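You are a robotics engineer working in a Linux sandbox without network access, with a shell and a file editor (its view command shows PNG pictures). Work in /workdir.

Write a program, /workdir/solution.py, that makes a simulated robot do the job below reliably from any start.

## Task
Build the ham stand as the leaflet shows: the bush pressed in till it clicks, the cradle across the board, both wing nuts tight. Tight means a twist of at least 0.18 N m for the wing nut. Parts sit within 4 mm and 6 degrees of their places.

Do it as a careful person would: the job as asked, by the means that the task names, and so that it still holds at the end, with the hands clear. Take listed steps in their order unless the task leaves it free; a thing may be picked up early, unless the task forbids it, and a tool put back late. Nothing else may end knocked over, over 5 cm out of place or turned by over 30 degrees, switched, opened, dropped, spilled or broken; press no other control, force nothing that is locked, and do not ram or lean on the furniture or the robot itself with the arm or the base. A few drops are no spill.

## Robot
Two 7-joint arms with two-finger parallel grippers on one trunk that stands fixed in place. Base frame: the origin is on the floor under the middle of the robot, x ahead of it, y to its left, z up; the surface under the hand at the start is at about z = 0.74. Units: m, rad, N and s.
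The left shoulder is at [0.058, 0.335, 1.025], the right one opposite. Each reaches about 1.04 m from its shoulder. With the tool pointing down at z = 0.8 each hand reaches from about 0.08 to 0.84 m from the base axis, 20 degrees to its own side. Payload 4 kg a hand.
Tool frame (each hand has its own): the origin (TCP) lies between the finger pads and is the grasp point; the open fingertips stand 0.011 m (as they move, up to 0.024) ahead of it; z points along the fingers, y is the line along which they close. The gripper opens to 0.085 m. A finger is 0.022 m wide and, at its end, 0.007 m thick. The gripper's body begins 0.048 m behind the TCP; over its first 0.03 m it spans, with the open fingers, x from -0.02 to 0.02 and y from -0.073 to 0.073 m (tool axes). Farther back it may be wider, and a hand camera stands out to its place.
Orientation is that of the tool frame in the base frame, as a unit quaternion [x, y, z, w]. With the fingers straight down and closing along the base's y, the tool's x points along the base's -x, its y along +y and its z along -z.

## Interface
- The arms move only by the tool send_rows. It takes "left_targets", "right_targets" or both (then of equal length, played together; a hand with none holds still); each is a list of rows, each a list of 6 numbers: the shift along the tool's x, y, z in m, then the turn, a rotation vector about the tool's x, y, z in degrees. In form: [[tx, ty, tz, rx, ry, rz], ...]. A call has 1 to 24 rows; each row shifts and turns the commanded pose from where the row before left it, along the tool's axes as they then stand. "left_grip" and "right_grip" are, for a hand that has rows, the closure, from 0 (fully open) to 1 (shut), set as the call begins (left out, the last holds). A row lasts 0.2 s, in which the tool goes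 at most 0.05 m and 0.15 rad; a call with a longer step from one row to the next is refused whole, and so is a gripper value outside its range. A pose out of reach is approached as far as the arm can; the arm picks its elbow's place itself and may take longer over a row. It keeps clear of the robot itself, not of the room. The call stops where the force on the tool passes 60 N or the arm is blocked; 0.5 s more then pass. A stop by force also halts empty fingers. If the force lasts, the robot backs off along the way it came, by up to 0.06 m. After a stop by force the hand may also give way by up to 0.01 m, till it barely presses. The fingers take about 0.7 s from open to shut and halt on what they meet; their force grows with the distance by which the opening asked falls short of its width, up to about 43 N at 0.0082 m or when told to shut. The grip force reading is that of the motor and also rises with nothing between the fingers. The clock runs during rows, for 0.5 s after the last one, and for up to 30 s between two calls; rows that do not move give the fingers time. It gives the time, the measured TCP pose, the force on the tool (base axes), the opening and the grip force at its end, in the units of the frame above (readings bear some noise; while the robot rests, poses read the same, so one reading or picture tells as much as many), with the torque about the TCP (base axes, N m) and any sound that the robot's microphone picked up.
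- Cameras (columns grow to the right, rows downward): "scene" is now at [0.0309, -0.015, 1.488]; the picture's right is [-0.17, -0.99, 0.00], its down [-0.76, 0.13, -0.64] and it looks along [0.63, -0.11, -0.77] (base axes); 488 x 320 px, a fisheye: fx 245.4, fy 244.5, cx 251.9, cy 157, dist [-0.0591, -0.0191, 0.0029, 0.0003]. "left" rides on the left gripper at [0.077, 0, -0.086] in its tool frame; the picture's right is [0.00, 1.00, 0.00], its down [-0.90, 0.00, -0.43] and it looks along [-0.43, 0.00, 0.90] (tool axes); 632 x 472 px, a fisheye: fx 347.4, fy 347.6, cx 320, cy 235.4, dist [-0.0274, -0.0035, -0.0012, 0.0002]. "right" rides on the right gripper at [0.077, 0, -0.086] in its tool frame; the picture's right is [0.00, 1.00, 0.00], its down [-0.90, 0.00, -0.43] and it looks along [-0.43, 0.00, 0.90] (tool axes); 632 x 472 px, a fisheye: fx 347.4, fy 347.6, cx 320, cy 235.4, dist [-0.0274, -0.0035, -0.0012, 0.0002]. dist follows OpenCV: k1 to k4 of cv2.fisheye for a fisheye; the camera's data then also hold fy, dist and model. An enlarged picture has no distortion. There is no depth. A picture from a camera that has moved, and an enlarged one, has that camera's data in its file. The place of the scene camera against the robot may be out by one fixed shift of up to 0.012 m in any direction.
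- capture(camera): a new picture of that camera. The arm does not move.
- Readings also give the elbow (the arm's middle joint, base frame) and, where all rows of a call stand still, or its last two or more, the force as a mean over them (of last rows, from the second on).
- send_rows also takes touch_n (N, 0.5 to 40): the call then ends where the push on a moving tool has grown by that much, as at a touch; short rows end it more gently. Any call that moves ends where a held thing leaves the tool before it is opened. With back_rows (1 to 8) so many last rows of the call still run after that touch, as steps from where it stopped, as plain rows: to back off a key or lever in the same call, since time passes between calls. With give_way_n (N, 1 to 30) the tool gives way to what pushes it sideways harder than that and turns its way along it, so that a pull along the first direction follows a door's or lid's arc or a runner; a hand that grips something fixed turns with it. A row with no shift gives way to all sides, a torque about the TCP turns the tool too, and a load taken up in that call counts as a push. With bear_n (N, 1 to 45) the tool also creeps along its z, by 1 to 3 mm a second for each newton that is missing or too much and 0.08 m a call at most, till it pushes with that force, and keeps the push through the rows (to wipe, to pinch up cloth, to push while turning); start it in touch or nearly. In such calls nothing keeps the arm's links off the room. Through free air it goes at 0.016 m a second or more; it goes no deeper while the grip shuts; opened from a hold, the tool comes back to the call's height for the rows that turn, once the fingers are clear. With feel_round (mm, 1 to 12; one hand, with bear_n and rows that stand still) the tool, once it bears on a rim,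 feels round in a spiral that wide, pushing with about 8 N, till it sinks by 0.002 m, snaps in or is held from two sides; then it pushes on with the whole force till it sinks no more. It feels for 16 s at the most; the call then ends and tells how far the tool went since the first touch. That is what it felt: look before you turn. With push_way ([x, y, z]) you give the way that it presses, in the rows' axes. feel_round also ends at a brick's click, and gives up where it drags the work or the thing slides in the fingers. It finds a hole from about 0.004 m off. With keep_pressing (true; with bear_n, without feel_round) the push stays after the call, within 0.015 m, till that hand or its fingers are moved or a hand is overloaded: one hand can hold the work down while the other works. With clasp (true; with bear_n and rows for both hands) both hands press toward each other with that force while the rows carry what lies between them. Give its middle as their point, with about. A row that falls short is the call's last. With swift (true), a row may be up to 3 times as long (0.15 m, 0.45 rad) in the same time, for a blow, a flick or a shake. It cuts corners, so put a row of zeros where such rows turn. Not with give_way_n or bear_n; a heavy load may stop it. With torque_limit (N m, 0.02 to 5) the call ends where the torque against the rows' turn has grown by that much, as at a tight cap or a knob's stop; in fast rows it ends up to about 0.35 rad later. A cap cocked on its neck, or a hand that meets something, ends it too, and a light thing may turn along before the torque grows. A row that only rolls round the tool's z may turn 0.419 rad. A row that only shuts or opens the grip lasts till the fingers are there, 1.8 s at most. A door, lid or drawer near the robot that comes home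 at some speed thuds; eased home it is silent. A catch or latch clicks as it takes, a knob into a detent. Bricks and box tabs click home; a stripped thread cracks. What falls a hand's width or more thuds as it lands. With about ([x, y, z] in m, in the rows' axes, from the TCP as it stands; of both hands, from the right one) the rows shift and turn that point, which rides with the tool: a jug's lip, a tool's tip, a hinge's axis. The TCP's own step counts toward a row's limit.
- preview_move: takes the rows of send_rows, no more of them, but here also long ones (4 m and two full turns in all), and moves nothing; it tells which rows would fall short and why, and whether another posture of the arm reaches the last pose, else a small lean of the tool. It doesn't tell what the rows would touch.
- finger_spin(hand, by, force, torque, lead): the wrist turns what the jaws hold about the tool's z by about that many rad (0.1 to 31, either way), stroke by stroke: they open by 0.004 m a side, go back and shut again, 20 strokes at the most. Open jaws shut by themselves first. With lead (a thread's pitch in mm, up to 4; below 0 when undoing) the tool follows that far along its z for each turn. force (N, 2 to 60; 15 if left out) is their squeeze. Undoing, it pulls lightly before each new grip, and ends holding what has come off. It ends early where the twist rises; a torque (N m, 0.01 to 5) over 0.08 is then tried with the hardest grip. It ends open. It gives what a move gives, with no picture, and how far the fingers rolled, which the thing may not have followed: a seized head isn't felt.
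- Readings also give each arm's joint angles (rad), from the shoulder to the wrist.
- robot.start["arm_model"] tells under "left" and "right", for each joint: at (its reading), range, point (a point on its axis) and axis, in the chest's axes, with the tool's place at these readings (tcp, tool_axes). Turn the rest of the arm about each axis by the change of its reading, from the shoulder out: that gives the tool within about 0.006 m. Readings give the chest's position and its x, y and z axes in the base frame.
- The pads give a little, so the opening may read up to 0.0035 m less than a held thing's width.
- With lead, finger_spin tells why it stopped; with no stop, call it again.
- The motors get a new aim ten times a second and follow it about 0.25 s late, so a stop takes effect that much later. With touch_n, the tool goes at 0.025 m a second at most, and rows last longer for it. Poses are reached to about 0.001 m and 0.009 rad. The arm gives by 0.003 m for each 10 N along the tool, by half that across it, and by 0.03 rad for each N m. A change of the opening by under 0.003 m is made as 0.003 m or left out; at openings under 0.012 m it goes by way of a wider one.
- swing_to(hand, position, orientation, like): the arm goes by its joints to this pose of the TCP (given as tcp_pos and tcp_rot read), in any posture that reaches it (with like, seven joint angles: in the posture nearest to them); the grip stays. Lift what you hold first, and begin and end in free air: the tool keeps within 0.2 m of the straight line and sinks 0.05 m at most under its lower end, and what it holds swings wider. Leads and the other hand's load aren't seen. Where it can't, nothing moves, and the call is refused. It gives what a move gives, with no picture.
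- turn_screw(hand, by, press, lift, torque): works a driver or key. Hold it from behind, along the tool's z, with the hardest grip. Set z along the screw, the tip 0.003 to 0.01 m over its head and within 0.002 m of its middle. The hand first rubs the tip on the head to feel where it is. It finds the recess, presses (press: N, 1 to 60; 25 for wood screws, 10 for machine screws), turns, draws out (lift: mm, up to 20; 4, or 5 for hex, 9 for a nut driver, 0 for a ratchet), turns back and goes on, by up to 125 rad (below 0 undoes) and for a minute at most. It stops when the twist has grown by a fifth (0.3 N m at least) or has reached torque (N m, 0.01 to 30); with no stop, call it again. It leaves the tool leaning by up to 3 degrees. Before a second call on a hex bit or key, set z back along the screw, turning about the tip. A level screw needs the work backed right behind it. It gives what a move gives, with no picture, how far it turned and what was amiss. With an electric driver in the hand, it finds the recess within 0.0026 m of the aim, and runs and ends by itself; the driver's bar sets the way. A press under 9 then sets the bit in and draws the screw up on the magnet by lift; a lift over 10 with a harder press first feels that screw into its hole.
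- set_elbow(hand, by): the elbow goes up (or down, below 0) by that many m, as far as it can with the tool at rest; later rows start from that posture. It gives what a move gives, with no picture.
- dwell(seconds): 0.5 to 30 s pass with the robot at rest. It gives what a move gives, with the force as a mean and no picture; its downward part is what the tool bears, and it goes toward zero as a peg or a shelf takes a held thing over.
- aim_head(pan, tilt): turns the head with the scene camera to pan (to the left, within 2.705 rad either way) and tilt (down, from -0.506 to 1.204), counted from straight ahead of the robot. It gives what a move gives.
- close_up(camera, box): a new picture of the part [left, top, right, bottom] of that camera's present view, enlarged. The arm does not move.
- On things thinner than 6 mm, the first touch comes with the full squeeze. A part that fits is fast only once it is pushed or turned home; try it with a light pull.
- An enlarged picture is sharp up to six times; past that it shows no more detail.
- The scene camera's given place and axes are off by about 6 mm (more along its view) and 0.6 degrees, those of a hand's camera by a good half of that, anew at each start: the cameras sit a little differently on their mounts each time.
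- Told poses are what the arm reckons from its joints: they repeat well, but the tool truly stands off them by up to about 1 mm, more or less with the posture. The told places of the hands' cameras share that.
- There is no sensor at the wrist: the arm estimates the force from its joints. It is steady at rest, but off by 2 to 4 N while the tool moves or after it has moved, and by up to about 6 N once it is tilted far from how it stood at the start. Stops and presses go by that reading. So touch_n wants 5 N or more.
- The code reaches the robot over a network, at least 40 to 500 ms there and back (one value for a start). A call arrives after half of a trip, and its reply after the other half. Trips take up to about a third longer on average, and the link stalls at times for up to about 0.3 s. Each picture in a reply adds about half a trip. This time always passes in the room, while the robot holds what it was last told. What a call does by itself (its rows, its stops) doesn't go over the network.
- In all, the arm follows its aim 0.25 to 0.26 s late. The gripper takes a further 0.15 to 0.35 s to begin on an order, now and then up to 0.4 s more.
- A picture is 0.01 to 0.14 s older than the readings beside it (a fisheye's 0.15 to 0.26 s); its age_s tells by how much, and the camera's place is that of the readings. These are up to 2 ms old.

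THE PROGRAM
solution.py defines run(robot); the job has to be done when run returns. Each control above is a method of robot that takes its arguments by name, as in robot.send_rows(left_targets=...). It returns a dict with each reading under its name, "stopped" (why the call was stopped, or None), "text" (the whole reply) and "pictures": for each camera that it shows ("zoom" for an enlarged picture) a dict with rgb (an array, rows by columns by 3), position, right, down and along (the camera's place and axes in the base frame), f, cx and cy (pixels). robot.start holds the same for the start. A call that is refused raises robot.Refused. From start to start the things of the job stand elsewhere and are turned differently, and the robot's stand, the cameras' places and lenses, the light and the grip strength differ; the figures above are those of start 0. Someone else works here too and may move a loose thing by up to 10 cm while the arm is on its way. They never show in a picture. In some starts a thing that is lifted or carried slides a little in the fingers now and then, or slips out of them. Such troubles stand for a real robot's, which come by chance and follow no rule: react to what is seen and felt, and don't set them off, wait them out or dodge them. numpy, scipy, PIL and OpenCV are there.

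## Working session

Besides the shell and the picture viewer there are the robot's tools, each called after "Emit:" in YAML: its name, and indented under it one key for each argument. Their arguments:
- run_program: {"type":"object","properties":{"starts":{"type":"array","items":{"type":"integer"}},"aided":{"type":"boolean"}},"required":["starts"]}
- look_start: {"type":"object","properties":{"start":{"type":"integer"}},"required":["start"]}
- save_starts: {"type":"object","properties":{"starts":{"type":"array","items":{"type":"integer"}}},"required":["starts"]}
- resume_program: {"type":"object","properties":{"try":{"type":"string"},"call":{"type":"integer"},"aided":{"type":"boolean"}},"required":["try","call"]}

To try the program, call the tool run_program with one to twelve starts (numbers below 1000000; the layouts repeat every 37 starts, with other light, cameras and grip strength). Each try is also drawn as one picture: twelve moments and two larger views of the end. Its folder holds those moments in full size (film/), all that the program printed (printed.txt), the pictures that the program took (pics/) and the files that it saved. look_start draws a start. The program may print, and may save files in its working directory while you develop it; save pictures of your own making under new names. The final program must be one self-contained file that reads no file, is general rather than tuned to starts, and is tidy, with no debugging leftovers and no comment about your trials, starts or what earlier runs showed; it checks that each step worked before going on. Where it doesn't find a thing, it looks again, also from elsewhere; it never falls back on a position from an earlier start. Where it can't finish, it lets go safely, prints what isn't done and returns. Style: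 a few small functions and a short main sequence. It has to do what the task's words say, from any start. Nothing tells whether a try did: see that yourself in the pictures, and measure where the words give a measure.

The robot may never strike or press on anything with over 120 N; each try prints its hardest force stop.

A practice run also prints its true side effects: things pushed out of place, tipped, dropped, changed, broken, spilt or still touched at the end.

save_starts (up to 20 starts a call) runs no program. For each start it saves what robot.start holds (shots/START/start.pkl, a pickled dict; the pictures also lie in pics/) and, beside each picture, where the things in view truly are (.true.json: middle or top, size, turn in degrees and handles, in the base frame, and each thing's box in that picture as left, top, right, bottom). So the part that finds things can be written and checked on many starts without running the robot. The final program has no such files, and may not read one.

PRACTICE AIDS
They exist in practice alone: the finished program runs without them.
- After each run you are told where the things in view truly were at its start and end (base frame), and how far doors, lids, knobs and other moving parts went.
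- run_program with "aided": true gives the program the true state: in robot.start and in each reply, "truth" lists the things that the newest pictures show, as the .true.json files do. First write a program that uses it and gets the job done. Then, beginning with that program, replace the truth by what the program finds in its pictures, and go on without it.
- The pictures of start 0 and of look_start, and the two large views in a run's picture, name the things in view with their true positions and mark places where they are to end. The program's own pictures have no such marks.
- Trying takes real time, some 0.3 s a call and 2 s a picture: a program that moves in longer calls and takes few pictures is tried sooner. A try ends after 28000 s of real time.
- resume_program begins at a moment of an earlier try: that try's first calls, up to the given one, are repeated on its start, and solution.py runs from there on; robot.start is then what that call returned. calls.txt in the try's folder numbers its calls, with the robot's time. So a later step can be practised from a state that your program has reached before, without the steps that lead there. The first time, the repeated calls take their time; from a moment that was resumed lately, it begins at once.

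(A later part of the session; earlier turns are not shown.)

```bash
cd /workdir; ls; ls src exp tools; wc -l src/*; cat src/a_geom.py src/b_parts.py
```

```text
__pycache__
exp
pics
runs
shots
solution.py
src
src_v1
start0
tools
view
exp:
_resume.py
base.py
dev.py
e1.py
e2.py
e3.py
n1.py
r1.py
r2.py
t1.py

src:
a_geom.py
b_parts.py
c_fit.py
d_arm.py
e_hand.py
f_plan.py
g_bench.py
h_skills.py
i_survey.py

tools:
b.sh
bench_measure.py
build.sh
cmp.py
common.py
geo.py
lay.py
lg.sh
mock.py
mont.py
pics.py
plan_test.py
res.sh
truth.py
  210 src/a_geom.py
  145 src/b_parts.py
  243 src/c_fit.py
   85 src/d_arm.py
  284 src/e_hand.py
   72 src/f_plan.py
   48 src/g_bench.py
  322 src/h_skills.py
  104 src/i_survey.py
 1513 total
"""Builds the ham stand of the leaflet with two arms.

Every part is a small solid model. The hand cameras find a part by matching the model's edges,
once before it is taken and again in the fingers, and each fit is felt and then looked at.
Lengths are metres, except in the part drawings, which are millimetres.
"""
import heapq
from collections import namedtuple
from functools import cached_property, lru_cache
from itertools import product

import cv2
import numpy as np
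from scipy import ndimage
from scipy.spatial.transform import Rotation

MM = 0.001
UP = np.array([0.0, 0.0, 1.0])
inv, norm = np.linalg.inv, np.linalg.norm


# ---------------------------------------------------------------- poses

def shift(x=0.0, y=0.0, z=0.0):
    T = np.eye(4)
    T[:3, 3] = x, y, z
    return T


def turn(axis, degrees):
    """A rotation about 'x', 'y', 'z' or a vector."""
    axis = np.eye(3)["xyz".index(axis)] if isinstance(axis, str) else axis / norm(axis)
    return twist(np.r_[0, 0, 0, axis * np.radians(degrees)])


def twist(six):
    T = shift(*six[:3])
    T[:3, :3] = cv2.Rodrigues(np.array(six[3:], float))[0]
    return T


def untwist(T):
    return np.r_[T[:3, 3], Rotation.from_matrix(T[:3, :3]).as_rotvec()]


def carry(T, points):
    """Points moved by a pose, or by each of several poses."""
    return np.asarray(points) @ np.swapaxes(T[..., :3, :3], -1, -2) + (spot(T)[:, None] if T.ndim > 2 else spot(T))


def spot(T):
    return T[..., :3, 3]


def at(point, T):
    """The orientation of T at another point."""
    moved = T.copy()
    moved[:3, 3] = point
    return moved


def raised(T, height):
    return shift(z=height) @ T


def angle(a, b):
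    return np.degrees(np.arccos(np.clip(a @ b / norm(a) / norm(b), -1, 1)))


def swivel(A, B):
    """The angle between two orientations, in degrees."""
    return np.degrees(np.arccos(np.clip((np.sum(A[:3, :3] * B[:3, :3]) - 1) / 2, -1, 1)))


def between(A, B, part):
    return at(spot(A) + part * (spot(B) - spot(A)), A @ twist(part * untwist(inv(A) @ B)))


def thinned(rows, count):
    return rows[np.linspace(0, len(rows) - 1, count).astype(int)]


def heading(vector):
    return np.degrees(np.arctan2(vector[1], vector[0]))


# ---------------------------------------------------------------- solids

class Prism:
    """A convex outline drawn out along an axis, added to a solid or cut from it."""

    def __init__(self, outline, low, high, axis="z", cut=False, taper=1.0):
        outline = np.array(outline, float)
        middle = outline.mean(0)
        order = {"z": [0, 1, 2], "x": [2, 0, 1], "y": [0, 2, 1]}[axis]
        ends = [(outline, low), (middle + (outline - middle) * taper, high)]
        self.rings = [np.c_[ring, np.full(len(ring), level)][:, order] * MM for ring, level in ends]
        a, b = self.rings
        along = np.eye(3)["xyz".index(axis)]
        normals = np.vstack([np.cross(np.roll(a, -1, 0) - a, b - a), along, along])
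        anchors = np.vstack([a, a[0], b[0]])
        outward = np.sign(np.sum(normals * (anchors - np.vstack([a, b]).mean(0)), 1))
        self.normals = normals * (outward / norm(normals, axis=1))[:, None]
        self.offsets = np.sum(self.normals * anchors, 1)
        self.bounds = np.vstack([a, b]).min(0), np.vstack([a, b]).max(0)
        self.cut = cut

    def holds(self, points):
        near = np.all((points >= self.bounds[0]) & (points <= self.bounds[1]), 1)
        near[near] = np.all(points[near] @ self.normals.T <= self.offsets, 1)
        return near

    def lines(self):
        """Each edge as its two ends and, where it only is a facet of a round face, that face's normal."""
        a, b = self.rings
        for i in range(len(a)):
            yield a[i - 1], a[i], np.zeros(3)
            yield b[i - 1], b[i], np.zeros(3)
            before, after = self.normals[(i - 1) % len(a)], self.normals[i]
            yield a[i], b[i], (before + after) / 2 if angle(before, after) < 20 else np.zeros(3)


def box(x, y, low, high, middle=(0, 0), corner=0, **more):
    arc = np.radians(np.linspace(0, 90, 7) if corner else [45])
    outline = [(middle[0] + sx * (x / 2 - corner) + corner * np.cos(a + k * np.pi / 2),
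                middle[1] + sy * (y / 2 - corner) + corner * np.sin(a + k * np.pi / 2))
               for k, (sx, sy) in enumerate([(1, 1), (-1, 1), (-1, -1), (1, -1)]) for a in arc]
    return Prism(outline, low, high, **more)


def rod(diameter, low, high, middle=(0, 0), **more):
    a = np.radians(np.arange(0, 360, 12))
    return Prism(np.c_[np.cos(a), np.sin(a)] * diameter / 2 + middle, low, high, **more)


def bore(diameter, mouth, low, high):
    """A hole with both mouths chamfered."""
    depth = (mouth - diameter) / 2
    return [rod(diameter, low - 1, high + 1, cut=True),
            rod(mouth, high + 0.01, high - depth, cut=True, taper=diameter / mouth),
            rod(mouth, low - 0.01, low + depth, cut=True, taper=diameter / mouth)]


def mirrored(outline):
    return [outline, [(-a, b) for a, b in outline]]


class Solid:
    """Prisms joined and cut in their order, with points strewn along the edges that result.

    The edges of a rounded solid only show where they are its outline.
    """

    def __init__(self, prisms, spacing, rounded=False):
        self.prisms, self.rounded = prisms, rounded
        rows = []
        for prism in prisms:
            for a, b, normal in prism.lines():
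                count = max(1, round(norm(b - a) / (spacing * MM)))
                rows += [(a + (b - a) * (i + 0.5) / count, (b - a) / norm(b - a), normal) for i in range(count)]
        points, tangents, normals = (np.array(column) for column in zip(*rows))
        u = np.cross(tangents, [0.31, 0.53, 0.79])
        u /= norm(u, axis=1)[:, None]
        ring = np.radians(np.arange(2, 360, 5))[:, None, None]
        around = points + 0.1 * MM * (np.cos(ring) * u + np.sin(ring) * np.cross(tangents, u))
        filled = self.holds(around).sum(0)
        on_skin = (filled > 4) & (filled < 68)
        keep = on_skin & (normals.any(1) | (np.abs(filled - 36) > 7))
        self.points, self.tangents, self.normals = points[keep], tangents[keep], normals[keep]
        self.low, self.high = self.points.min(0), self.points.max(0)
        self.middle, self.size = (self.low + self.high) / 2, norm(self.high - self.low)

    def holds(self, points):
        flat = points.reshape(-1, 3)
        inside = np.zeros(len(flat), bool)
        for prism in self.prisms:
            inside[prism.holds(flat)] = not prism.cut
        return inside.reshape(points.shape[:-1])

    @cached_property
    def skin(self):
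        return self.strewn(max(1.5 * MM, self.size / 200))

    def strewn(self, step):
        """Points all over the surface, at most a step apart."""
        ticks = [np.linspace(a + 1e-5, b - 1e-5, int((b - a) / step) + 2) for a, b in zip(self.low, self.high)]
        grid = np.stack(np.meshgrid(*ticks, indexing="ij"), -1)
        inside = self.holds(grid)
        return np.vstack([grid[inside & ~ndimage.binary_erosion(inside)], self.points])

    def hides(self, points, eye):
        """Which points the solid hides from the eye, all in its own frame."""
        way = (eye - points) / norm(eye - points, axis=1)[:, None]
        with np.errstate(divide="ignore", invalid="ignore"):
            ends = np.sort([(self.low - points) / way, (self.high - points) / way], 0)
        first, last = np.maximum(ends[0].max(1), 0), np.minimum(ends[1].min(1), norm(eye - points, axis=1))
        hidden = first < last
        steps = first[hidden] + 0.5 * MM + np.linspace(0, 1, 40)[:, None] ** 1.5 * (last - first)[hidden]
        hidden[hidden] = self.holds(points[hidden] + steps[..., None] * way[hidden]).any(0)
        return hidden

    def seen_from(self, eye):
        """The points and tangents of the edges and outlines that show from the eye, in its own frame."""
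        way = (eye - self.points) / norm(eye - self.points, axis=1)[:, None]
        across = norm(np.cross(way, self.tangents), axis=1)
        keep = (np.abs(np.sum(way * self.normals, 1)) <= 0.105 * across) & (across > 0.3)
        if self.rounded:
            keep &= self.normals.any(1) | ~self.holds(self.points - 0.5 * MM * way)
        keep[keep] = ~self.hides(self.points[keep] + 0.15 * MM * self.normals[keep], eye)
        return self.points[keep], self.tangents[keep]


# ---------------------------------------------------------------- the gripper's shape

def fingertip(width):
    """How far the fingertips stand ahead of the TCP at an opening."""
    return -0.033 + np.sqrt(0.057 ** 2 - (width / 2 - 0.006) ** 2)


@lru_cache(None)
def fingers(opening):
    """The fingers' outer bounds, in the tool frame, at an opening in millimetres."""
    tip, inner = fingertip(opening * MM) / MM, opening / 2
    links = [(22, inner, inner + 7, tip - 10, tip), (22, inner, inner + 15, tip - 38, tip - 10),
             (38, min(inner, 10), inner + 36, -60, tip - 38)]
    return Solid([box(x, b - a, low, high, (0, side * (a + b) / 2)) for x, a, b, low, high in links
                  for side in (1, -1)], 4)


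def pad_sides(opening):
    """The narrow sides of the two pads that face the hand's camera."""
    tip, inner = fingertip(opening * MM) / MM, opening / 2 + 1.64 - 0.0057 * opening
    return Solid([box(0.4, 4.94, tip - 38.7, tip - 5.25, (10.8, side * (inner + 2.47))) for side in (1, -1)], 1)


PALM = Solid([box(40, 146, -78, -48)], 30)
BODY = Solid(PALM.prisms + [rod(76, -140, -78), rod(94, -360, -140), box(55, 30, -120, -80, (67.5, 0)),
                            box(50, 100, -175, -145, (55, 0))], 30)
BODY_SKIN = BODY.points[::3]


# ---------------------------------------------------------------- the parts

FIRM = [(0, 8), (0, 14)]
FINE = [(side, bite) for side in (-6, 0, 6) for bite in (2.5, 4.5, 7, 11)]
STANDING, UPSIDE_DOWN = np.eye(4), turn("x", 180)
ON_SIDE, ON_BACK, ON_FRONT = turn("x", 90), turn("y", -90), turn("y", 90)


class Kind:
    """A sort of thing: its shape, the turns that leave it the same, the ways it can lie and be pinched.

    A pinch is a point, the line along which the jaws close, the width there and how little it is liked.
    A hold is where that point comes on the pads: how far to the side and how far behind the tips.
    The depth is how far the part slides to reach its seat, and the lean how far the hand may well tilt for that.
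    """

    def __init__(self, name, tint, prisms, spacing, fold=2, flips=False, rests=(STANDING,), pinches=(), holds=FINE,
                 depth=0, rise=20, lean=30, rounded=False):
        self.name, self.tint, self.solid, self.lean = name, tint, Solid(prisms, spacing, rounded), lean
        self.pinches, self.holds, self.depth, self.fold, self.flips = pinches, holds, depth * MM, fold, flips
        self.rise = self.depth + rise * MM
        flip = shift(*self.solid.middle) @ UPSIDE_DOWN @ shift(*-self.solid.middle)
        self.twins = np.array([turn("z", 360 * k / fold) @ side for k in range(fold)
                               for side in [STANDING, flip][:1 + flips]])
        self.rests, self.seatings = [self.laid(rest) for rest in rests], self.twins

    def laid(self, rest):
        """The pose in which the part lies that way round with its middle over the origin."""
        x, y, _ = carry(rest, self.solid.middle)
        return shift(-x, -y, -carry(rest, self.solid.points)[:, 2].min()) @ rest

    def lays(self, step):
        """Every way to lie over the origin, turned in steps of so many degrees."""
        spans = [360 / self.fold if abs(rest[2, 2]) > 0.9 else 180 if self.flips else 360 for rest in self.rests]
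        return [turn("z", yaw) @ rest for rest, span in zip(self.rests, spans) for yaw in np.arange(0, span, step)]

    def lookalikes(self, T):
        """The pose and those, turned over or end for end, in which the part could lie there as well."""
        poses = [T]
        for axis in "xyz":
            other = T @ shift(*self.solid.middle) @ turn(axis, 180) @ shift(*-self.solid.middle)
            lies = min(angle(other[2, :3], (rest @ twin)[2, :3]) for rest in self.rests for twin in self.twins) < 25
            if lies and all(self.skew(other, pose) > 25 for pose in poses):
                poses.append(other)
        return poses

    def top(self, T):
        """Some points on the faces that lie uppermost in a pose."""
        points = carry(T, thinned(self.solid.skin[:-len(self.solid.points)], 300))
        return thinned(points[~self.solid.holds(carry(inv(T), points + 2 * MM * UP))
                              & (points[:, 2] > points[:, 2].min() + MM)], 24)

    def skew(self, A, B):
        """The angle between two poses of the part, as far as it shows."""
        return angle(A[:3, 2], B[:3, 2]) if self.fold > 2 and not self.flips else min(swivel(A @ S, B) for S in self.twins)

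    @cached_property
    def grips(self):
        """The ways to hold the part: tool poses in its frame, the widths held and how little each is liked."""
        found, points = [], self.solid.strewn(4 * MM)
        for point, line, width, dislike in self.pinches:
            line = np.array(line) / norm(line)
            square = Rotation.align_vectors([line], [[0, 1, 0]])[0].as_rotvec()
            for roll, flip, (side, bite) in product(range(0, 360, 15), (0, 180), self.holds):
                G = shift(*np.array(point) * MM) @ twist(np.r_[0, 0, 0, square]) @ turn("y", roll) @ turn("z", flip)
                G = G @ shift(side * MM, 0, bite * MM - fingertip(width * MM))
                local = carry(inv(G), points)
                if not any(s.holds(local).any() for s in (fingers(width + 1), fingers(opening_for(width)), BODY)):
                    found.append((G, width, dislike + abs(side) / 12 + 3 / bite))
        return [np.array(column) for column in zip(*found)]


def opening_for(width):
    return min(width + 9, 85)


X, Y, Z = np.eye(3)
WOOD, CLAY, BRASS = (0.02, 0.45, -0.45, 0.1), (0.3, 1, -0.6, 0.1), (-0.05, 0.5, -3, -0.5)
STEEL, PAPER, GREEN = (-0.08, 0.08, -0.12, 0.15), (-0.1, 0.2, -0.3, 0.15), (-0.7, -0.05, -0.5, 0.1)
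WING = [(6, 1.8), (14.8, 5.3), (18.8, 11.8), (17.9, 19.6), (12.2, 19.5), (6, 10)]
CRADLE_ARM = [(0, 42), (51.8, 76), (54, 72.6), (0, 37.2)]

BOARD = Kind("board", WOOD, [box(150, 380, -27, 0), box(60, 90, -6.5, 0.01, (0, 10), cut=True),
                       rod(17.4, -19, 0.01, (0, -125), cut=True)]
             + [box(17.3, 37.3, -17.3, 0.01, (x, 135), cut=True) for x in (-42, 42)], 3, fold=1)
TRAY = Kind("tray", GREEN, [box(329.5, 224.5, 0, 12, corner=16), box(323, 218, 12.01, 4.2, corner=13, cut=True, taper=0.98)], 6)
LEAFLET = Kind("leaflet", PAPER, [Prism([(-96, 0), (-92, 0), (42, 265), (38, 265)], -210, 210, "y")], 8, fold=1)
HOLDER = Kind("holder", WOOD, [rod(26, 0, 18), rod(11.6, 1, 18.01, cut=True)], 2, fold=12)
DISH = Kind("dish", CLAY, [box(55.6, 85.4, 0.3, 19.6, corner=7.7), box(49.9, 79.6, 5, 19.61, corner=6, cut=True)], 2,
            pinches=[((0, 0, 16), X, 56, 0)], depth=6.5, rounded=True)
BUSH = Kind("bush", BRASS, [rod(16, 0, 14), rod(30, 14, 23), *bore(10.6, 12.85, 0, 23)], 2, fold=12,
            rests=(STANDING, UPSIDE_DOWN), pinches=[((0, 0, 19.5), X, 30, 0)], depth=14)
CRADLE = Kind("cradle", STEEL, [rod(10, 0, 17), rod(22, 17, 40)]
              + [Prism(arm, -11, 11, axis="y") for arm in mirrored(CRADLE_ARM)], 2, rests=(STANDING, ON_SIDE),
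              pinches=[((0, 0, 36), Y, 22, 0), ((0, 0, 26), X, 22, 1), ((38, 0, 64.5), (-34, 0, 52), 4, 3)], depth=17)
UPRIGHT = Kind("upright", WOOD, [box(16, 36, 0, 16), box(16, 56, 16, 156), rod(6, 156, 230.8, (-3, 0)), rod(6, 230.8, 232, (-3, 0), taper=0.6),
                           box(6.02, 13.5, 96, 156.01, (5, 0), cut=True)], 3, fold=1,
               rests=(STANDING, ON_BACK, ON_FRONT), holds=FIRM, depth=16, lean=60,
               pinches=[((x, 0, z), Y, 56, abs(z - 90) / 40) for x in (0, 4, -4) for z in (70, 100, 130)]
               + [((0, y, z), X, 16, abs(z - 90) / 40) for y in (-12, 12) for z in (80, 110, 140)])
BRACE = Kind("brace", WOOD, [box(79, 12, 0, 58)], 2, flips=True, rests=(STANDING, ON_SIDE), depth=60, rise=88, lean=22,
             pinches=[((0, 0, 50), Y, 12, 0), ((0, 0, 40), X, 79, 1), ((0, 0, 29), Z, 58, 1)], holds=FINE)
SADDLE = Kind("saddle", WOOD, [box(120, 50, 0, 26), Prism([(-27.52, 26.01), (0, 10), (27.52, 26.01)], -25.01, 25.01, "y", cut=True)]
              + [rod(7.4, -0.01, 26.01, (x, 0), cut=True) for x in (-45, 45)], 2,
              pinches=[((0, 0, 9), Y, 50, 0)], depth=76)
SLEEVE = Kind("sleeve", STEEL, [rod(15, 0, 30), *bore(6.9, 8.6, 0, 30)], 1.5, fold=12, flips=True, rests=(STANDING, ON_SIDE),
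              pinches=[((0, 0, 22), X, 15, 0), ((0, 0, 15), X, 15, 0.5)], depth=50)
BAR = Kind("bar", STEEL, [box(120, 22, 0, 8)] + [rod(7.8, -0.01, 8.01, (x, 0), cut=True) for x in (-45, 45)], 2, flips=True,
           pinches=[((0, 0, 4), Y, 22, 0)], depth=20)
NUT = Kind("wing nut", BRASS, [rod(15, 0, 11)] + [Prism(wing, -1.9, 1.9, axis="y") for wing in mirrored(WING)]
           + bore(6.6, 8.4, 0, 11), 1, rests=(STANDING, ON_SIDE @ turn("z", 16), ON_SIDE @ turn("z", -16)), depth=12, lean=60,
           pinches=[((0, 0, 8), Y, 15, 0)] + [(point, line, width, dislike) for side in (0.29, -0.29) for point, line, width, dislike in
                                              [((0, 0, 15), (1, side, 0), 37, 1)]] + [((0, 0, 9), Z, 19, 2)])
NUT.seatings = np.array([turn("z", yaw) for yaw in range(0, 360, 30)])
```

```bash
cd /workdir; cat src/c_fit.py src/d_arm.py
```

```text
# ---------------------------------------------------------------- pictures

def sectors(directions):
    """Which of eight ways each line runs."""
    return np.round(np.arctan2(directions[:, 1], directions[:, 0]) * 8 / np.pi).astype(int) % 8


def edge_layer(dx, dy, sector):
    """Where a picture with these gradients has a crisp edge that runs one of the eight ways (0 to 1)."""
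    c, s = np.float32([np.cos(sector * np.pi / 8), np.sin(sector * np.pi / 8)])
    slope = np.maximum(norm(dy * c - dx * s, axis=2) - norm(dx * c + dy * s, axis=2), 0)
    slope = np.maximum(slope - 0.7 * cv2.blur(slope, (7, 7)), 0)
    return cv2.dilate(slope / (slope + 0.2), np.ones((3, 3), np.uint8))


def hidden(points, eye, shapes):
    """Which points are hidden from the eye by some solids at their poses."""
    gone = np.zeros(len(points), bool)
    for solid, T in shapes:
        gone[~gone] = solid.hides(carry(inv(T), points[~gone]), carry(inv(T), eye))
    return gone


class View:
    """An enlarged picture, with the pose of its camera and the solids that may stand in the way."""

    def __init__(self, picture, pose, blockers=()):
        self.rgb, self.f = picture["rgb"], picture["f"]
        self.centre = np.array([picture["cx"], picture["cy"]])
        self.pose, self.blockers = pose, list(blockers)
        self.tone = cv2.GaussianBlur(np.sqrt(self.rgb.astype(np.float32) + 8), (0, 0), 1.0)
        self.layers = lru_cache(None)(self.layers)

    def layers(self, shrink):
        """The edges of each direction in a shrunken copy."""
        dy, dx = np.gradient(cv2.resize(self.tone, None, fx=shrink, fy=shrink, interpolation=cv2.INTER_AREA), axis=(0, 1))
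        return np.array([cv2.blur(edge_layer(dx, dy, sector), (3, 3)) for sector in range(8)])

    def pixels(self, points):
        local = carry(inv(self.pose), points)
        return self.f * local[..., :2] / np.maximum(local[..., 2:], 0.01) + self.centre

    def shows(self, pixels, margin=3):
        return np.all((pixels > margin) & (pixels < np.array(self.rgb.shape[1::-1]) - 1 - margin), -1)

    def sample(self, image, pixels):
        pixels = pixels.astype(np.float32)
        return cv2.remap(image, pixels[..., 0], pixels[..., 1], cv2.INTER_LINEAR, borderMode=cv2.BORDER_REPLICATE)

    def tint(self, kind, T):
        """How well the top of a thing at a pose shows in its own tint (0 to 1)."""
        return tinted(self.sample(self.tone, self.pixels(kind.top(T))[None]), kind.tint).mean()

    def scale(self, point):
        """Pixels to the metre at a point."""
        return self.f / max(carry(inv(self.pose), point)[2], 0.01)


class Edges:
    """The edges of a solid that a view should show, and the picture's contrast across each."""

    def __init__(self, view, solid, T):
        eye = spot(view.pose)
        points, tangents = solid.seen_from(carry(inv(T), eye))
        keep = view.shows(view.pixels(carry(T, points)))
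        self.framed = keep.sum()
        others = [(shape, place) for shape, place in view.blockers
                  if shape is not solid or norm(spot(place) - spot(T)) > solid.size / 4]
        keep[keep] = ~hidden(carry(T, points[keep]), eye, others)
        self.view, self.points = view, points[keep]
        self.scale = view.scale(carry(T, self.points.mean(0) if keep.any() else solid.middle))
        self.origin = view.pixels(carry(T, self.points))
        along = view.pixels(carry(T, self.points + tangents[keep] * MM)) - self.origin
        along /= norm(along, axis=1)[:, None] + 1e-9
        self.across = np.c_[-along[:, 1], along[:, 0]]
        span = min(int(1.5 * MM * self.scale), 50) + 6
        self.steps = np.arange(-span, span + 1.0)
        self.contrast = self.profile(along) if len(self.points) else np.zeros((0, len(self.steps)))

    def profile(self, along):
        grid = self.origin[:, None] + self.across[:, None] * self.steps[:, None]
        tone = sum(self.view.sample(self.view.tone, grid + k * along[:, None]) for k in (-2, 0, 2)) / 3
        slope = norm(np.gradient(tone, axis=1), axis=2)
        crisp = np.maximum(slope - cv2.blur(slope, (11, 1)), 0)
        return crisp / (crisp + 0.25)

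    def scores(self, poses, cell):
        """Roughly how well the picture has the edges where each of many poses puts them."""
        if not len(self.points):
            return np.zeros(len(poses))
        shrink = min(1, 2 ** (np.round(-2 * np.log2(cell * self.scale)) / 2))
        layers = self.view.layers(shrink)
        points, across = thinned(self.points, 100), thinned(self.across, 100)
        pixels = self.view.pixels(carry(poses.astype(np.float32), points.astype(np.float32)))
        column, row = np.clip((pixels + 0.5) * shrink, 0, np.array(layers.shape[:0:-1]) - 1).astype(int).T
        return layers[sectors(across[:, ::-1] * [1, -1])[:, None], row, column].mean(0)

    def offsets(self, T):
        return np.sum((self.view.pixels(carry(T, self.points)) - self.origin) * self.across, 1)

    def pulls(self, T, width):
        """How far each edge wants to go (m), how surely, and how a shift and turn of T would move it."""
        gaps = self.steps - self.offsets(T)[:, None]
        weight = self.contrast ** 3 * np.exp(-0.5 * (gaps / max(width * self.scale, 1.3)) ** 2)
        total = weight.sum(1) + 1e-9
        world = carry(T, self.points)
        local = carry(inv(self.view.pose), world)
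        slope = np.c_[self.across, -np.sum(self.across * local[:, :2], 1) / local[:, 2]] / local[:, 2:]
        slope = slope @ self.view.pose[:3, :3].T * self.view.f / self.scale
        return ((weight * gaps).sum(1) / total / self.scale, total / (total + 0.1),
                np.c_[slope, np.cross(world - spot(T), slope)])

    def found(self, T, width=0.3 * MM):
        """For each edge, how clearly the picture has it where T puts it (0 to 1)."""
        near = np.abs(self.steps - self.offsets(T)[:, None]) <= max(width * self.scale, 1.0)
        return np.minimum((self.contrast * near).max(1, initial=0) * 2, 1)


def freedom(mm, degrees, axes=np.eye(4), pivot=np.zeros(3)):
    """The stiffness that ties a fit to its first guess: its play along some axes, and about them at a pivot."""
    play = np.r_[np.broadcast_to(mm, 3) * MM, np.radians(np.broadcast_to(degrees, 3))]
    lever = np.eye(6)
    lever[:3, 3:] = np.cross(pivot, np.eye(3))
    lever = np.kron(np.eye(2), axes[:3, :3].T) @ lever
    return lever.T @ np.diag(play ** -2.0) @ lever


Fit = namedtuple("Fit", "pose match evidence")


def nudged(T, six):
    return at(spot(T) + six[:3], twist(six) @ T)


def sweep(edges, guess, tie, seed):
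    """The likeliest pose within the play of a tie, found by trying many, ever closer round the best."""
    spread, dice, best = np.linalg.cholesky(inv(tie)), np.random.default_rng(seed), np.zeros((1, 6))
    for scatter, cell, count in ((1, 0.8 * MM, 2500), (0.3, 0.45 * MM, 1200), (0.12, 0.25 * MM, 600)):
        tries = best[dice.integers(len(best), size=count)] + scatter * dice.standard_normal((count, 6))
        moves = tries @ spread.T
        poses = np.tile(guess, (count, 1, 1))
        poses[:, :3, :3] = Rotation.from_rotvec(moves[:, 3:]).as_matrix() @ guess[:3, :3]
        poses[:, :3, 3] += moves[:, :3]
        scores = np.mean([e.scores(poses, cell) for e in edges], 0) - 0.002 * np.sum(tries ** 2, 1)
        best = tries[np.argsort(-scores)[:25]]
    return poses[scores.argmax()]


def refine(edges, T, guess, tie):
    for width in np.geomspace(0.6 * MM, 0.15 * MM, 8):
        stiffness, force = tie.copy(), -tie @ np.r_[spot(T) - spot(guess), untwist(T @ inv(guess))[3:]]
        for e in edges:
            gap, sure, lever = e.pulls(T, width)
            weight = sure * 12 / max(len(gap), 40) / max(width / 2, 0.15 * MM, 0.5 / e.scale) ** 2
            stiffness += lever.T @ (lever * weight[:, None])
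            force += lever.T @ (weight * gap)
        T = nudged(T, np.linalg.solve(stiffness, force))
    found = np.concatenate([e.found(T) for e in edges])
    return Fit(T, found.sum() / max(len(found), 25, 0.25 * sum(e.framed for e in edges)), np.sum(found - 0.4))


def fit(views, solid, guess, tie, tries=3):
    """Slides a solid (or one for each view) till its edges lie on the pictures'.

    Gives its pose, the share of its edges that are found, and how much speaks for it in all.
    """
    def edges(T):
        return [Edges(view, shape, T) for view, shape in zip(views, solid if isinstance(solid, list) else [solid] * 2)]

    first = edges(guess)
    starts = [sweep(first, guess, tie, seed) for seed in range(tries)]
    return max((refine(edges(T), T, guess, tie) for T in starts), key=lambda found: found.evidence)


# ---------------------------------------------------------------- searching a picture

class Chart:
    """A view seen from straight above, as level slices that tell where it has edges of each direction, or a tint."""

    def __init__(self, view, centre, half, cell):
        self.view, self.centre, self.cell, self.count = view, centre, cell, int(half / cell)
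        ticks = np.arange(-self.count, self.count + 1) * cell
        self.grid = centre + np.stack(np.meshgrid(ticks, ticks, 0, indexing="ij"), -1)[:, :, 0]
        self.tone = cv2.GaussianBlur(view.tone, (0, 0), max(0.5 * cell * view.scale(centre), 0.5))
        self.slice, self.edges, self.tinted = (lru_cache(60)(method) for method in (self.slice, self.edges, self.tinted))

    def slice(self, level):
        pixels = self.view.pixels(self.grid + level * 2 * self.cell * UP)
        tone, shown = self.view.sample(self.tone, pixels), self.view.shows(pixels)[..., None]
        return tone, *(slope * shown for slope in np.gradient(tone, axis=(0, 1)))

    def edges(self, level, sector):
        return edge_layer(*self.slice(level)[1:], sector)

    def tinted(self, level, tint):
        return tinted(self.slice(level)[0], tint)

    def scores(self, kind, T, margin):
        """How well a kind's edges and tint match for each shift of the pose T over the chart, short of a margin."""
        def mean(points, layer, keys):
            cells = np.round(points / self.cell / [1, 1, 2]).astype(int) + [margin, margin, 0]
            size = 2 * (self.count - margin) + 1
            return sum(layer(k, key)[i:i + size, j:j + size] for (i, j, k), key in zip(cells, keys)) / len(points)

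        eye = spot(self.view.pose) - self.centre
        points, tangents = (thinned(column, 90) for column in kind.solid.seen_from(carry(inv(T), eye)))
        points, tangents = carry(T, points), tangents @ T[:3, :3].T
        tangents -= (points - eye) * tangents[:, 2:] / (points - eye)[:, 2:]
        return mean(points, self.edges, sectors(tangents)) * (0.5 + 0.5 * mean(kind.top(T), self.tinted, [kind.tint] * 24))

    def search(self, kind, poses, count):
        """The likeliest places on the chart for a thing in any of some poses over the origin."""
        margin = int(max(norm(carry(T, kind.solid.points)[:, :2], axis=1).max() for T in poses) / self.cell) + 2
        peaks, chosen = [], []
        for T in poses:
            scores = self.scores(kind, T, margin)
            tops = np.argwhere(scores == cv2.dilate(scores, np.ones((13, 13), np.uint8)))
            for i, j in tops[np.argsort(-scores[tuple(tops.T)])[:count]]:
                peaks.append((scores[i, j], shift(*self.grid[margin + i, margin + j]) @ T))
        for _, T in sorted(peaks, key=lambda peak: -peak[0]):
            middle = carry(T, kind.solid.middle)
            if all(norm(middle - carry(C, kind.solid.middle)) > 6 * self.cell or kind.skew(T, C) > 25 for C in chosen):
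                chosen.append(T)
                if len(chosen) == count:
                    break
        return chosen


def tinted(tone, tint):
    """How well tones keep to a tint (0 to 1): to bounds on the logarithms of red and of blue over green."""
    hue = 2 * np.log(tone[..., ::2] / tone[..., 1:2])
    return np.clip(1 + np.minimum(hue - np.float32(tint[::2]), np.float32(tint[1::2]) - hue).min(-1) / 0.08, 0, 1)


def spy(chart, kind, poses, count, play):
    """The best sightings of a kind on a chart, as their worth (0 to 1) and pose, the best first."""
    view, sightings = chart.view, []
    for guess in chart.search(kind, poses, count):
        T, match, _ = fit([view], kind.solid, guess, freedom(play, (0.1, 0.1, 3), pivot=guess[:3, :3] @ kind.solid.middle), 1)
        sightings.append((match * (0.5 + 0.5 * view.tint(kind, T)), T))
    return sorted(sightings, key=lambda sighting: -sighting[0])


# ---------------------------------------------------------------- arms

def euler_zyz(R):
    tilt = np.arccos(np.clip(R[..., 2, 2], -1, 1))
    return np.stack([np.arctan2(R[..., 1, 2], R[..., 0, 2]), tilt, np.arctan2(R[..., 2, 1], -R[..., 2, 0])], -1)


def wrapped(radians):
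    return (radians + np.pi) % (2 * np.pi) - np.pi


class Arm:
    """The kinematics of one arm: where joint angles put the tool, and which angles suit a tool pose."""

    SWIVELS = np.radians([-50, -25, 0, 25, 50])

    def __init__(self, model, chest):
        self.rest, self.limits = np.array(model["at"]), np.array(model["range"])
        self.points, self.axes = carry(chest, model["point"]), np.array(model["axis"]) @ chest[:3, :3].T
        self.axes /= norm(self.axes, axis=1)[:, None]
        self.tool = shift(*model["tcp"])
        self.tool[:3, :3] = np.array(model["tool_axes"]).T
        self.tool = chest @ self.tool
        self.shoulder = np.r_[self.points[0, :2], self.points[1, 2]]
        ends = np.array([self.points[1], self.points[3], self.points[5], spot(self.tool)])
        links = np.vstack([UP, np.diff(ends, axis=0)])
        self.lengths = norm(links[1:], axis=1)
        self.signs = np.ones(7)
        self.signs[::2] = np.sign(np.sum(links * self.axes[::2], 1))
        self.roll = turn("z", -heading(self.tool_pose(np.zeros((1, 7)))[0, :3, 0]))[:3, :3]

    def tool_pose(self, angles):
        R, p = np.eye(3), np.zeros(3)
        for point, axis, change in zip(self.points, self.axes, (angles - self.rest).T):
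            step = Rotation.from_rotvec(change[:, None] * axis).as_matrix()
            R, p = R @ step, p + np.einsum("...ij,...j->...i", R, point - step @ point)
        T = np.tile(np.eye(4), (len(angles), 1, 1))
        T[:, :3, :3], T[:, :3, 3] = R, p
        return T @ self.tool

    def postures(self, poses):
        """For tool poses (n): joint angles (n, k, 7) with the elbow up, and how awkward each is (inf: impossible).

        It is awkward for a joint to be near its stop, and for the wrist to be near where the other arm waits.
        """
        upper, fore, hand = self.lengths
        way = poses[:, :3, 3] - hand * poses[:, :3, 2] - self.shoulder
        apart = norm(way[:, :2] - [0.34, -2.25 * self.shoulder[1]], axis=1)[:, None]
        span = norm(way, axis=1)[:, None]
        way = (way / span)[:, None]
        bend = np.arccos(np.clip((span ** 2 - upper ** 2 - fore ** 2) / (2 * upper * fore), -1, 1))
        lift = np.arctan2(fore * np.sin(bend), upper + fore * np.cos(bend))[..., None]
        level = np.cross(UP, way)
        level /= norm(level, axis=-1, keepdims=True)
        hinge = np.cos(self.SWIVELS)[:, None] * level + np.sin(self.SWIVELS)[:, None] * np.cross(way, level)
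        frames = []
        for tip in (lift, lift - bend[..., None]):
            z = np.cos(tip) * way + np.sin(tip) * np.cross(way, hinge)
            frames.append(np.stack([np.cross(hinge, z), hinge, z], -1))
        wrist = euler_zyz(np.swapaxes(frames[1], -1, -2) @ poses[:, None, :3, :3] @ self.roll)
        trunk = np.concatenate([euler_zyz(frames[0]), np.broadcast_to(bend[..., None], wrist[..., :1].shape)], -1)
        flipped = wrist * [1, -1, 1] + [np.pi, 0, np.pi]
        angles = wrapped(np.concatenate([np.concatenate([trunk, w], -1) for w in (wrist, flipped)], 1)) * self.signs
        room = np.minimum(angles - self.limits[:, 0], self.limits[:, 1] - angles)
        tight = np.maximum(0, 1 - room / [0.5, 0.5, 0.5, 0.9, 1.2, 0.45, 0.6])
        cost = (3 * tight ** 2).sum(-1) + 0.4 * np.tile(self.SWIVELS, 2) ** 2
        cost += np.maximum(0, 1 - np.abs(angles[..., 5]) / 0.35) + np.maximum(0, 0.36 - apart) * 20
        return angles, np.where(np.all(room > [0.2, 0.1, 0.2, 0.3, 0.3, 0.1, 0.2], -1) & (apart > 0.25), cost, np.inf)

    def posture(self, poses, near):
        """The joint angles for the first of some poses that are most like given ones, and how awkward they get."""
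        angles, cost = self.postures(np.array(poses))
        cost = cost.max(0)
        best = np.argmin(np.minimum(cost, 9) + 5 * np.abs(angles[0] - near).sum(1))
        return angles[0, best], cost[best]

    def choices(self, poses, near):
        """For each way round of the wrist that suits all of some poses: angles for the first and their awkwardness."""
        angles, cost = self.postures(np.array(poses))
        cost = cost.max(0)
        order = cost + 0.2 * np.abs(angles[0] - near).sum(1)
        bests = [half[order[half].argmin()] for half in np.arange(len(cost)).reshape(2, -1)]
        return [(angles[0, k], cost[k]) for k in sorted(bests, key=order.__getitem__) if np.isfinite(cost[k])]
```

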